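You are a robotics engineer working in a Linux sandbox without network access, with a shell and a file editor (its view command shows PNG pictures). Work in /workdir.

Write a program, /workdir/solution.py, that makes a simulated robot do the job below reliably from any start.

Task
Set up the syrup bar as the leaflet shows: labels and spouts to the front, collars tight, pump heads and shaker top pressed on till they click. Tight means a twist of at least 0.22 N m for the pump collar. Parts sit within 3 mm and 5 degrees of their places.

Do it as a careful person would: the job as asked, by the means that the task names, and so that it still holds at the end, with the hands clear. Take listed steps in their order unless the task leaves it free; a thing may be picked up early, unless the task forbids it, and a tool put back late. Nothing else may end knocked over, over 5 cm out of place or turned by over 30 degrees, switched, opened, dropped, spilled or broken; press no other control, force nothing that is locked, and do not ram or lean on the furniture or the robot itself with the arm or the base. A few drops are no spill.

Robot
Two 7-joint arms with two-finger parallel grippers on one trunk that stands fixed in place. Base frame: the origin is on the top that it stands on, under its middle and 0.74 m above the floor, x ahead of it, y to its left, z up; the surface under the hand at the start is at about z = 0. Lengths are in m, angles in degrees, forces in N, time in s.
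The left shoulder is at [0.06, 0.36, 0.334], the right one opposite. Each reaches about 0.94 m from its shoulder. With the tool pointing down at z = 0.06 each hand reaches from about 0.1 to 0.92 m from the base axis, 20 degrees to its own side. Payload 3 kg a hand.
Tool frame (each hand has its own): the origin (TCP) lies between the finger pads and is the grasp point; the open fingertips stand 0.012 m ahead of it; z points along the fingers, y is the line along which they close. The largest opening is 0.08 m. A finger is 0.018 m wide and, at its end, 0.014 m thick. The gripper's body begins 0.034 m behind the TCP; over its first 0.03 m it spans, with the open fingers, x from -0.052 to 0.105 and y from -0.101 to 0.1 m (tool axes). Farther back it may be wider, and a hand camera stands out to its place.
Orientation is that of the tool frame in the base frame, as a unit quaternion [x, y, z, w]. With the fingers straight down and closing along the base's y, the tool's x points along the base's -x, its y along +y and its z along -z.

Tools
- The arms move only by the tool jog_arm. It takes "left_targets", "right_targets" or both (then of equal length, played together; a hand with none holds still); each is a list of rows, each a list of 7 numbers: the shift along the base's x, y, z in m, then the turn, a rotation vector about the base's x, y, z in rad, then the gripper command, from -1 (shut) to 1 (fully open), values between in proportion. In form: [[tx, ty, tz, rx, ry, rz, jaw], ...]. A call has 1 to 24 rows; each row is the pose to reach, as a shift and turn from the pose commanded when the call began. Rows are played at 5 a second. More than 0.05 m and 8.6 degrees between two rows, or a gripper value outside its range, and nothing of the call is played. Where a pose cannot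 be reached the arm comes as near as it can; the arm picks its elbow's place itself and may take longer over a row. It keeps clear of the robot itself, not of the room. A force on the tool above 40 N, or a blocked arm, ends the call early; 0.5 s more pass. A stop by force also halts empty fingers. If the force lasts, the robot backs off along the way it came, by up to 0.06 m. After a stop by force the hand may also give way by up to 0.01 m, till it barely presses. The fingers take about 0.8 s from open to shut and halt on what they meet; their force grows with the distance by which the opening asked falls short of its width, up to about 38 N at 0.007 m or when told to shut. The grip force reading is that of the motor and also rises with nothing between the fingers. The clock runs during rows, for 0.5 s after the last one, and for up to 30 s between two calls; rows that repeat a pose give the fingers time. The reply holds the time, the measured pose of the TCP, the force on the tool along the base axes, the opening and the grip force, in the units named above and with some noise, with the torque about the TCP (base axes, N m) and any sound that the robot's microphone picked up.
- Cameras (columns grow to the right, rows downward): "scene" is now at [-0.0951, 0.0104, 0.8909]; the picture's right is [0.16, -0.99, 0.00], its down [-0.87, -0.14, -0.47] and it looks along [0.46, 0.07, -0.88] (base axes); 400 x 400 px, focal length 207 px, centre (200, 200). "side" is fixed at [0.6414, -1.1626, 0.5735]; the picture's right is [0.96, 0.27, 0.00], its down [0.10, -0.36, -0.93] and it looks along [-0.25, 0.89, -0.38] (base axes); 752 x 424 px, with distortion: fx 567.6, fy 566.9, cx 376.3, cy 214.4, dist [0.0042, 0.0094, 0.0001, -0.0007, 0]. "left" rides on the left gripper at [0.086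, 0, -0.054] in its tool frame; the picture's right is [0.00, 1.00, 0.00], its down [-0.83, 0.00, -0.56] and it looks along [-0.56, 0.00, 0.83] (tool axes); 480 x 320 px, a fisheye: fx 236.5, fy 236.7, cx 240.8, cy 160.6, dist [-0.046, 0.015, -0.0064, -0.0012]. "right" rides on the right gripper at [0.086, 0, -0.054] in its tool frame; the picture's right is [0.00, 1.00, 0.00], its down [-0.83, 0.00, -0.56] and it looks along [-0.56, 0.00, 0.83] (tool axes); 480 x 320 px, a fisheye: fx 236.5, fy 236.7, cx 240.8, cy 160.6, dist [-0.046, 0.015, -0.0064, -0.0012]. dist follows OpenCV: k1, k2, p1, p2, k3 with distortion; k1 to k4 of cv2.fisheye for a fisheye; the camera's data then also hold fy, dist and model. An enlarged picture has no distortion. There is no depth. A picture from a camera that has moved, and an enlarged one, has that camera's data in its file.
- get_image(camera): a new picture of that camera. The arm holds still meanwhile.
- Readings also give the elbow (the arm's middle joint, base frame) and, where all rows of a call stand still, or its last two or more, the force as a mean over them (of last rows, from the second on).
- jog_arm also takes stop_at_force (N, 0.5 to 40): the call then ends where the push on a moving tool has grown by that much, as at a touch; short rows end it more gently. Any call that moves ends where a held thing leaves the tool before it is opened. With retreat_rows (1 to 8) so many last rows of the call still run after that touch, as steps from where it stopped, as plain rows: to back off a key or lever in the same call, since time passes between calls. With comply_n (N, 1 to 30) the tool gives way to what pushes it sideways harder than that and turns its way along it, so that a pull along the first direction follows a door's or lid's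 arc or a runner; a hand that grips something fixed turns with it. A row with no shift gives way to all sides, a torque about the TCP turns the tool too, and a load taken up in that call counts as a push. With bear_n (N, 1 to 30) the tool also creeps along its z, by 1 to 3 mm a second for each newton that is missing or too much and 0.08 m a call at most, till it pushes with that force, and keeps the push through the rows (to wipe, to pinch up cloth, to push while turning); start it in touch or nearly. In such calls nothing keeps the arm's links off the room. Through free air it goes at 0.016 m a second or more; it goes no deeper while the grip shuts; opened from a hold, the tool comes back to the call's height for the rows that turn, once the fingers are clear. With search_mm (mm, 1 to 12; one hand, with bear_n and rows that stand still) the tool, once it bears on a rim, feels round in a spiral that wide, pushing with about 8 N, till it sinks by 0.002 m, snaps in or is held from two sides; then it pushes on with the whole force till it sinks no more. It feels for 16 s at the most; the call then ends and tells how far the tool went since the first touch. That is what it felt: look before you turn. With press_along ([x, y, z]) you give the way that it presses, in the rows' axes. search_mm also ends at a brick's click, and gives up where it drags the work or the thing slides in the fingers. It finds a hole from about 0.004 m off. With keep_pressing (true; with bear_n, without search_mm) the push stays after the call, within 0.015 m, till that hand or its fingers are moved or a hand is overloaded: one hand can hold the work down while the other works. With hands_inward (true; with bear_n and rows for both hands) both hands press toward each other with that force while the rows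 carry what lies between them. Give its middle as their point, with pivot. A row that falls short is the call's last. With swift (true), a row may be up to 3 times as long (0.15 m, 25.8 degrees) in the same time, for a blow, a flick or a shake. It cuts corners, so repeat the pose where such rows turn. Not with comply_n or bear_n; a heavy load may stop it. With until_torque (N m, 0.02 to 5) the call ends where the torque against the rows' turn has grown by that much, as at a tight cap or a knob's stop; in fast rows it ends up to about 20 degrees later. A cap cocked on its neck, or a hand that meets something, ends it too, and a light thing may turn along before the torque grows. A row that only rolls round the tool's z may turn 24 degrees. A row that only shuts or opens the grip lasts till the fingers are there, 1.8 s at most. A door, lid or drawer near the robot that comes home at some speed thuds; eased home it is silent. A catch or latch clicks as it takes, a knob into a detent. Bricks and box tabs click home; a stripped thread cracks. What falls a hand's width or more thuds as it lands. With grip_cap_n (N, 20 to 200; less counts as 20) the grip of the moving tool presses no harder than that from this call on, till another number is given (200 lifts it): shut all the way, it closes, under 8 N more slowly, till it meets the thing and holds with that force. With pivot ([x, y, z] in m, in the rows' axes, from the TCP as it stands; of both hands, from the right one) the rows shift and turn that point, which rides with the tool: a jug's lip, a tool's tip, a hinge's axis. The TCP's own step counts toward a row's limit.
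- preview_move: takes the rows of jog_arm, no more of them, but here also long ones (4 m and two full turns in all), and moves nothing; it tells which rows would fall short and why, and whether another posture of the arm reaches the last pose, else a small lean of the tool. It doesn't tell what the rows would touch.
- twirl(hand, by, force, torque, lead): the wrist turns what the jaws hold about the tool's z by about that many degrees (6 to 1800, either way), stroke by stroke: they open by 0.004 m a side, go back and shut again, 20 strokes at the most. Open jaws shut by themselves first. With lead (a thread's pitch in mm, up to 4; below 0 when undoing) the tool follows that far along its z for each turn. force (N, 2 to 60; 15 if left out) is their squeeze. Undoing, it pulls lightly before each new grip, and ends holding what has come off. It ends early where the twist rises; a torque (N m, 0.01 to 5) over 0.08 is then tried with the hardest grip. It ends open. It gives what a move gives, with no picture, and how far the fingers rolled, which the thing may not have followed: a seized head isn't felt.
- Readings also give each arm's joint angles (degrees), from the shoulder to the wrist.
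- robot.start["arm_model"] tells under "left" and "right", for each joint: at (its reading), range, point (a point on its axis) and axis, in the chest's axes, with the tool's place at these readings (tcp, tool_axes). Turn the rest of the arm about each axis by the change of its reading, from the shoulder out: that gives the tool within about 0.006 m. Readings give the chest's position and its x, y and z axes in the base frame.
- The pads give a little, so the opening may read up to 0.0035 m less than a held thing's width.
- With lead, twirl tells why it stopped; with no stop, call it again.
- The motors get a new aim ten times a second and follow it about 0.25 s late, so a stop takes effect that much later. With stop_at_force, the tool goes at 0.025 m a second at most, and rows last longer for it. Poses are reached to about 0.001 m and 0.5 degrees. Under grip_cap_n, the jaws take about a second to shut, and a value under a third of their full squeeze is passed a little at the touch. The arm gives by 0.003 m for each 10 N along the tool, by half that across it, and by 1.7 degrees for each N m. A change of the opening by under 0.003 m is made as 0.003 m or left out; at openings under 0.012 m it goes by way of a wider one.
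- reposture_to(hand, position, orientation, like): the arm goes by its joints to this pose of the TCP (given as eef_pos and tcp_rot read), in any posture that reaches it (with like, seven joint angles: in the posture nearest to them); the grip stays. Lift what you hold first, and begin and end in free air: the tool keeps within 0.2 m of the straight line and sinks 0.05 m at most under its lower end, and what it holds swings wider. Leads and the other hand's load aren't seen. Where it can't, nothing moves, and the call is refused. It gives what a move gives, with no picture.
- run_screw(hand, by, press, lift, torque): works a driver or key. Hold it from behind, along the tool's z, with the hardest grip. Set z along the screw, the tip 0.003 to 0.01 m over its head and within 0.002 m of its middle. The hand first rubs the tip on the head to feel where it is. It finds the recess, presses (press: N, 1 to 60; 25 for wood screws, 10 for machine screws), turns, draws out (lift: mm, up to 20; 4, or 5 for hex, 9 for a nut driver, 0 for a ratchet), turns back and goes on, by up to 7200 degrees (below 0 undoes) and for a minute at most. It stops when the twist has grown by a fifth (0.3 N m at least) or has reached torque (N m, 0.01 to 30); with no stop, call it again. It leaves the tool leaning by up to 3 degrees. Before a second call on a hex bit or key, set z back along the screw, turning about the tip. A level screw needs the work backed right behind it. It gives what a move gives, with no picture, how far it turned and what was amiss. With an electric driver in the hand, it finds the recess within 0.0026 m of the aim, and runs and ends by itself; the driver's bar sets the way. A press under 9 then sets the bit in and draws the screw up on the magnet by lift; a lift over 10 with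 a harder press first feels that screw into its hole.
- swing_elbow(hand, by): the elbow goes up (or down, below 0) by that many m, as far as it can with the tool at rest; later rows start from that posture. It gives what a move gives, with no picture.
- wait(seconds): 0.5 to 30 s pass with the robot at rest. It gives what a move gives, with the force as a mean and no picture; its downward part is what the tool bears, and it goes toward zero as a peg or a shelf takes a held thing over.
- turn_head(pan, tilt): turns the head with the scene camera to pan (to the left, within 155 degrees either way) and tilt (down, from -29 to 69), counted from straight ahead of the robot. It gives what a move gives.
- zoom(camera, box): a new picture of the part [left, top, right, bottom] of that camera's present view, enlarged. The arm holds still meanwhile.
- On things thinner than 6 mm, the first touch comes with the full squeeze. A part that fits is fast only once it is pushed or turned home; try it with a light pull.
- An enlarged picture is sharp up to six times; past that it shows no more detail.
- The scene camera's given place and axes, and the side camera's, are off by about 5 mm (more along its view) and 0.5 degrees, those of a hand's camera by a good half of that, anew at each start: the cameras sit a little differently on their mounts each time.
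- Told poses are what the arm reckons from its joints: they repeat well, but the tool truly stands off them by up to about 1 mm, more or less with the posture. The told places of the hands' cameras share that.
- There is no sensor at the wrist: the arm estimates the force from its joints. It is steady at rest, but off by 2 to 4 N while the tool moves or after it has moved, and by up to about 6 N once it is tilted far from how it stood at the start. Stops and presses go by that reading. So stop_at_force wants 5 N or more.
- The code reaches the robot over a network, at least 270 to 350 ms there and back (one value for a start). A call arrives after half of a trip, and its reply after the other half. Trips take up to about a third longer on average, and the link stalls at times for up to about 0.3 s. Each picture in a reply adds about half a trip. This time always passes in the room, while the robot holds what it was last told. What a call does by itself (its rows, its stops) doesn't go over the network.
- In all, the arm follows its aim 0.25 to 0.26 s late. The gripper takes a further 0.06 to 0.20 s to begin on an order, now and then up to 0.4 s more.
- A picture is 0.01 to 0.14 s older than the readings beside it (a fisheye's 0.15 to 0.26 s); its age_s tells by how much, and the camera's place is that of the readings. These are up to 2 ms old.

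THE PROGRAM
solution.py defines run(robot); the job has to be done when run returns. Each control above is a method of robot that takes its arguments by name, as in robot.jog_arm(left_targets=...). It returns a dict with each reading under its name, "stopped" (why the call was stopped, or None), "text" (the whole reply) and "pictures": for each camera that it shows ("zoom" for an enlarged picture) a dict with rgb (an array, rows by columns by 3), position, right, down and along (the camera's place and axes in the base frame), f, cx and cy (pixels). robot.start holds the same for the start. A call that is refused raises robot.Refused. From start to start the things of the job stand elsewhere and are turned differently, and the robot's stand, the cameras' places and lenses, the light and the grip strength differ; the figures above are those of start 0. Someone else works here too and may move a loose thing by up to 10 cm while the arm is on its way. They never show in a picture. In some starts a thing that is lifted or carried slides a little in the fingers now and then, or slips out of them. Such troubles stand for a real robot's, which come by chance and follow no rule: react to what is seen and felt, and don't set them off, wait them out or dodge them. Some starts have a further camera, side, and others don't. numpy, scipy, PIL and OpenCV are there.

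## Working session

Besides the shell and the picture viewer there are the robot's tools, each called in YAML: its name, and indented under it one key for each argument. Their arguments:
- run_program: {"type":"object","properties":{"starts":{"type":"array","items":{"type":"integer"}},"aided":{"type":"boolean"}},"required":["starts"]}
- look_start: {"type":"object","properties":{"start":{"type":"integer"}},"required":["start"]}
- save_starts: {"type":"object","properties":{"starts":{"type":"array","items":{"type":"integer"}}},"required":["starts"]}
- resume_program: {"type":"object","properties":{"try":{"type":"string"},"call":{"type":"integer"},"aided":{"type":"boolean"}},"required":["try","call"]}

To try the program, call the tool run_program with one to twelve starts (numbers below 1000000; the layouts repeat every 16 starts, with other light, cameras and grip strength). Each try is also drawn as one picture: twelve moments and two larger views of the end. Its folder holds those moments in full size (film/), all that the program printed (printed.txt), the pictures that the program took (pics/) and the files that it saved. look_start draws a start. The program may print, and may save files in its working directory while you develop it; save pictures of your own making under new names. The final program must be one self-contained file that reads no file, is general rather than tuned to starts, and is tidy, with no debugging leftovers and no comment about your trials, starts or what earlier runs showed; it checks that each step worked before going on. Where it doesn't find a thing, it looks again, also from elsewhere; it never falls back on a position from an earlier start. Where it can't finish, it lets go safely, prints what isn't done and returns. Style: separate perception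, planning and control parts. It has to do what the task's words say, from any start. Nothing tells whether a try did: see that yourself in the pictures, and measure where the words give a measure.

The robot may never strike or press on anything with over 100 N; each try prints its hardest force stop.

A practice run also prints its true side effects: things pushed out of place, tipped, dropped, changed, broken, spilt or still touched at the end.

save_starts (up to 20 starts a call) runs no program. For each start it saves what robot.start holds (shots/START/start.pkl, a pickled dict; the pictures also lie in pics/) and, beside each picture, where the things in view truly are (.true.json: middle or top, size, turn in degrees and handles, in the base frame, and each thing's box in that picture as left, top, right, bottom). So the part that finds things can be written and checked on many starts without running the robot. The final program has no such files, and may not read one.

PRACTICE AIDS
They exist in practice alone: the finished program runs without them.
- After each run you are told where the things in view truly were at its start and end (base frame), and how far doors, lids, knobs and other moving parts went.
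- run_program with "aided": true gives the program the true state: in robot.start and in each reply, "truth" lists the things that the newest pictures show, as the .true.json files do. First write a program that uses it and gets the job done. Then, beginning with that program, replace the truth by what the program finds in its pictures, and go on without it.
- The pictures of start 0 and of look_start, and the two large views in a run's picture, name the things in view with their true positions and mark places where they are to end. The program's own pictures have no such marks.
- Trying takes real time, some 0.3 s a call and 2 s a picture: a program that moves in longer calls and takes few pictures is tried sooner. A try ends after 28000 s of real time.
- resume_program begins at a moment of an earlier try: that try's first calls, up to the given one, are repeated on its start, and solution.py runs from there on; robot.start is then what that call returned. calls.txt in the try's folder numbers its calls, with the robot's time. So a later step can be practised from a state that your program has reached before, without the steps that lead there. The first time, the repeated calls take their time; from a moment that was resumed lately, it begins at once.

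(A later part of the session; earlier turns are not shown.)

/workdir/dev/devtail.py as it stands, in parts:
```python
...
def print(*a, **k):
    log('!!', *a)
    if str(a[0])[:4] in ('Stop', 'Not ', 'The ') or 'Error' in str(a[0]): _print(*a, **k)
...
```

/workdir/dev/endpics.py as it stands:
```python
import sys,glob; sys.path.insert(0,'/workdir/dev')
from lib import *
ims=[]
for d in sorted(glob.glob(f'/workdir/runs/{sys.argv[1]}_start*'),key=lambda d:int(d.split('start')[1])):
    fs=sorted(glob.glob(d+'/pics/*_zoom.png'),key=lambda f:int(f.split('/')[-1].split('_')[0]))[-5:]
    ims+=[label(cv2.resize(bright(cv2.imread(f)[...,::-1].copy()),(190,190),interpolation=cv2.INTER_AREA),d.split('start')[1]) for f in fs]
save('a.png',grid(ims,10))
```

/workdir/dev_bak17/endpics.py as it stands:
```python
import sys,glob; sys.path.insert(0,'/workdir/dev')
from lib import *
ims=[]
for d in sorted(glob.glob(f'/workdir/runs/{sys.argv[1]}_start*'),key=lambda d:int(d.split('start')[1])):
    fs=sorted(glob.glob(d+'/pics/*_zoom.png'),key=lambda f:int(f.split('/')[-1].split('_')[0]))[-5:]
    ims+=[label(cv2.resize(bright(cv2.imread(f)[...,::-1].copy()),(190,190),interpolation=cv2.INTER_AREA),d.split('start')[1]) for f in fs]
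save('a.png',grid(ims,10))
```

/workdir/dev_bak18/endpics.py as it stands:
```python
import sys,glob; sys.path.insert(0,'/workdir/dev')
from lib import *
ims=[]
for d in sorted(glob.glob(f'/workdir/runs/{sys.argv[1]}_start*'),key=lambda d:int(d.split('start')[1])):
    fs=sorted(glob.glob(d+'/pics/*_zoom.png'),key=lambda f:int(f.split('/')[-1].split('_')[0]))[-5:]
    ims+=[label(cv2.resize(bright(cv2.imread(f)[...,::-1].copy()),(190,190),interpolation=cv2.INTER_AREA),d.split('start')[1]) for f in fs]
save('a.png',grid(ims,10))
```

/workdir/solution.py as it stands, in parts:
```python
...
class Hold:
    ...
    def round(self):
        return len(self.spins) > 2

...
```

```bash
cd /workdir; cmp solution.py solution_run053.bak && echo same; export OMP_NUM_THREADS=1; python3 dev/endpics.py 053; python3 - <<'E'
import numpy as np
# stand (x,y,yaw); trough; 4 flasks (x,y,yaw); shaker
D={420:[(.435,-.06,-92),(.402,-.02,-92),(.466,.092,-91),(.463,.016,-91),(.46,-.061,-91),(.459,-.137,-92),(.456,-.213,None)],
421:[(.38,-.05,-89),(.346,-.012,-89),(.404,.103,-88),(.404,.026,-88),(.406,-.05,-90),(.406,-.126,-88),(.408,-.201,None)],
422:[(.366,-.011,-87),(.33,.024,-87),(.384,.142,-87),(.387,.066,-87),(.391,-.01,-86),(.396,-.086,-87),(.399,-.162,None)],
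423:[(.389,.16,-90),(.356,.199,-90),(.415,.313,-90),(.415,.236,-89),(.415,.16,-91),(.416,.084,-89),(.415,.007,None)],
424:[(.414,.186,-88),(.379,.224,-88),(.435,.339,-86),(.438,.263,-88),(.44,.187,-87),(.443,.112,-89),(.446,.034,None)],
425:[(.421,-.046,-95),(.391,-.005,-95),(.46,.103,-93),(.453,.028,-96),(.448,-.049,-95),(.441,-.124,-95),(.433,-.2,None)],
426:[(.458,.037,-92),(.426,.077,-93),(.49,.189,-91),(.486,.112,-91),(.484,.037,-92),(.48,-.039,-92),(.477,-.116,None)],
427:[(.397,-.128,-90),(.363,-.091,-90),(.423,.024,-91),(.422,-.052,-89),(.422,-.129,-90),(.422,-.204,-90),(.423,-.28,None)],
428:[(.39,-.14,-90),(.357,-.102,-90),(.416,.012,-91),(.415,-.064,-89),(.414,-.141,-90),(.416,-.216,-90),(.415,-.291,None)],
429:[(.384,-.144,-90),(.351,-.107,-90),(.408,.008,-90),(.408,-.069,-90),(.409,-.144,-90),(.409,-.22,-90),(.41,-.296,None)]}
S=[(-.038,-.0335)]+[(x,.0255) for x in(-.152,-.076,0,.076,.152)]
for k,(s,*P) in D.items():
    a=np.radians(s[2]);R=np.array([[np.cos(a),-np.sin(a)],[np.sin(a),np.cos(a)]])
    print(k,[round(float(np.linalg.norm(np.array(p[:2])-s[:2]-R@q))*1000,1) for p,q in zip(P,S)],max(abs(p[2]-s[2]) for p in P[:-1]))
E
```

```text
same
420 [1.2, 1.0, 0.9, 0.5, 1.2, 0.8] 1
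421 [0.6, 1.3, 0.5, 0.7, 0.9, 0.6] 1
422 [1.3, 0.5, 0.5, 0.6, 0.7, 0.7] 1
423 [1.1, 1.1, 0.5, 0.5, 1.5, 1.1] 1
424 [1.2, 0.8, 1.2, 0.5, 1.4, 1.6] 2
425 [0.2, 0.4, 0.5, 1.8, 1.2, 0.4] 2
426 [0.9, 1.6, 0.2, 1.0, 1.2, 1.2] 1
427 [1.1, 0.5, 0.5, 1.1, 0.5, 0.5] 1
428 [0.5, 0.5, 0.5, 1.8, 0.5, 1.1] 1
429 [1.1, 1.5, 1.8, 0.5, 0.5, 0.5] 0
```

View /workdir/v/a.png

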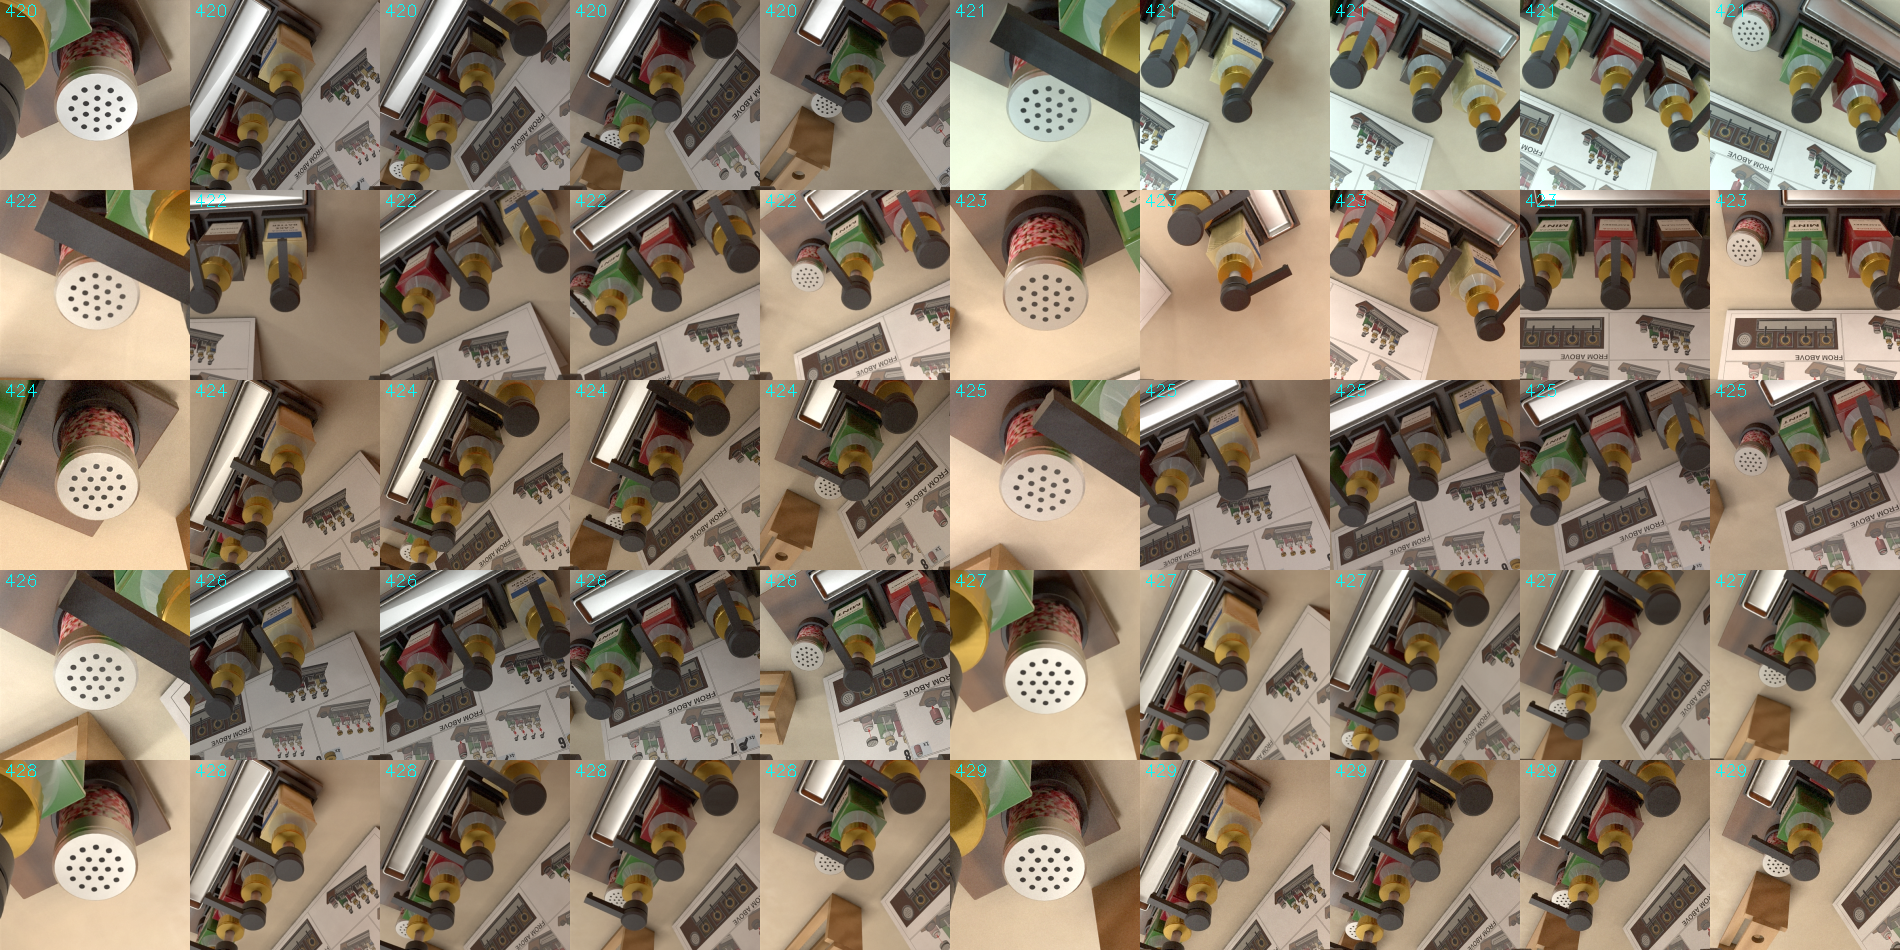

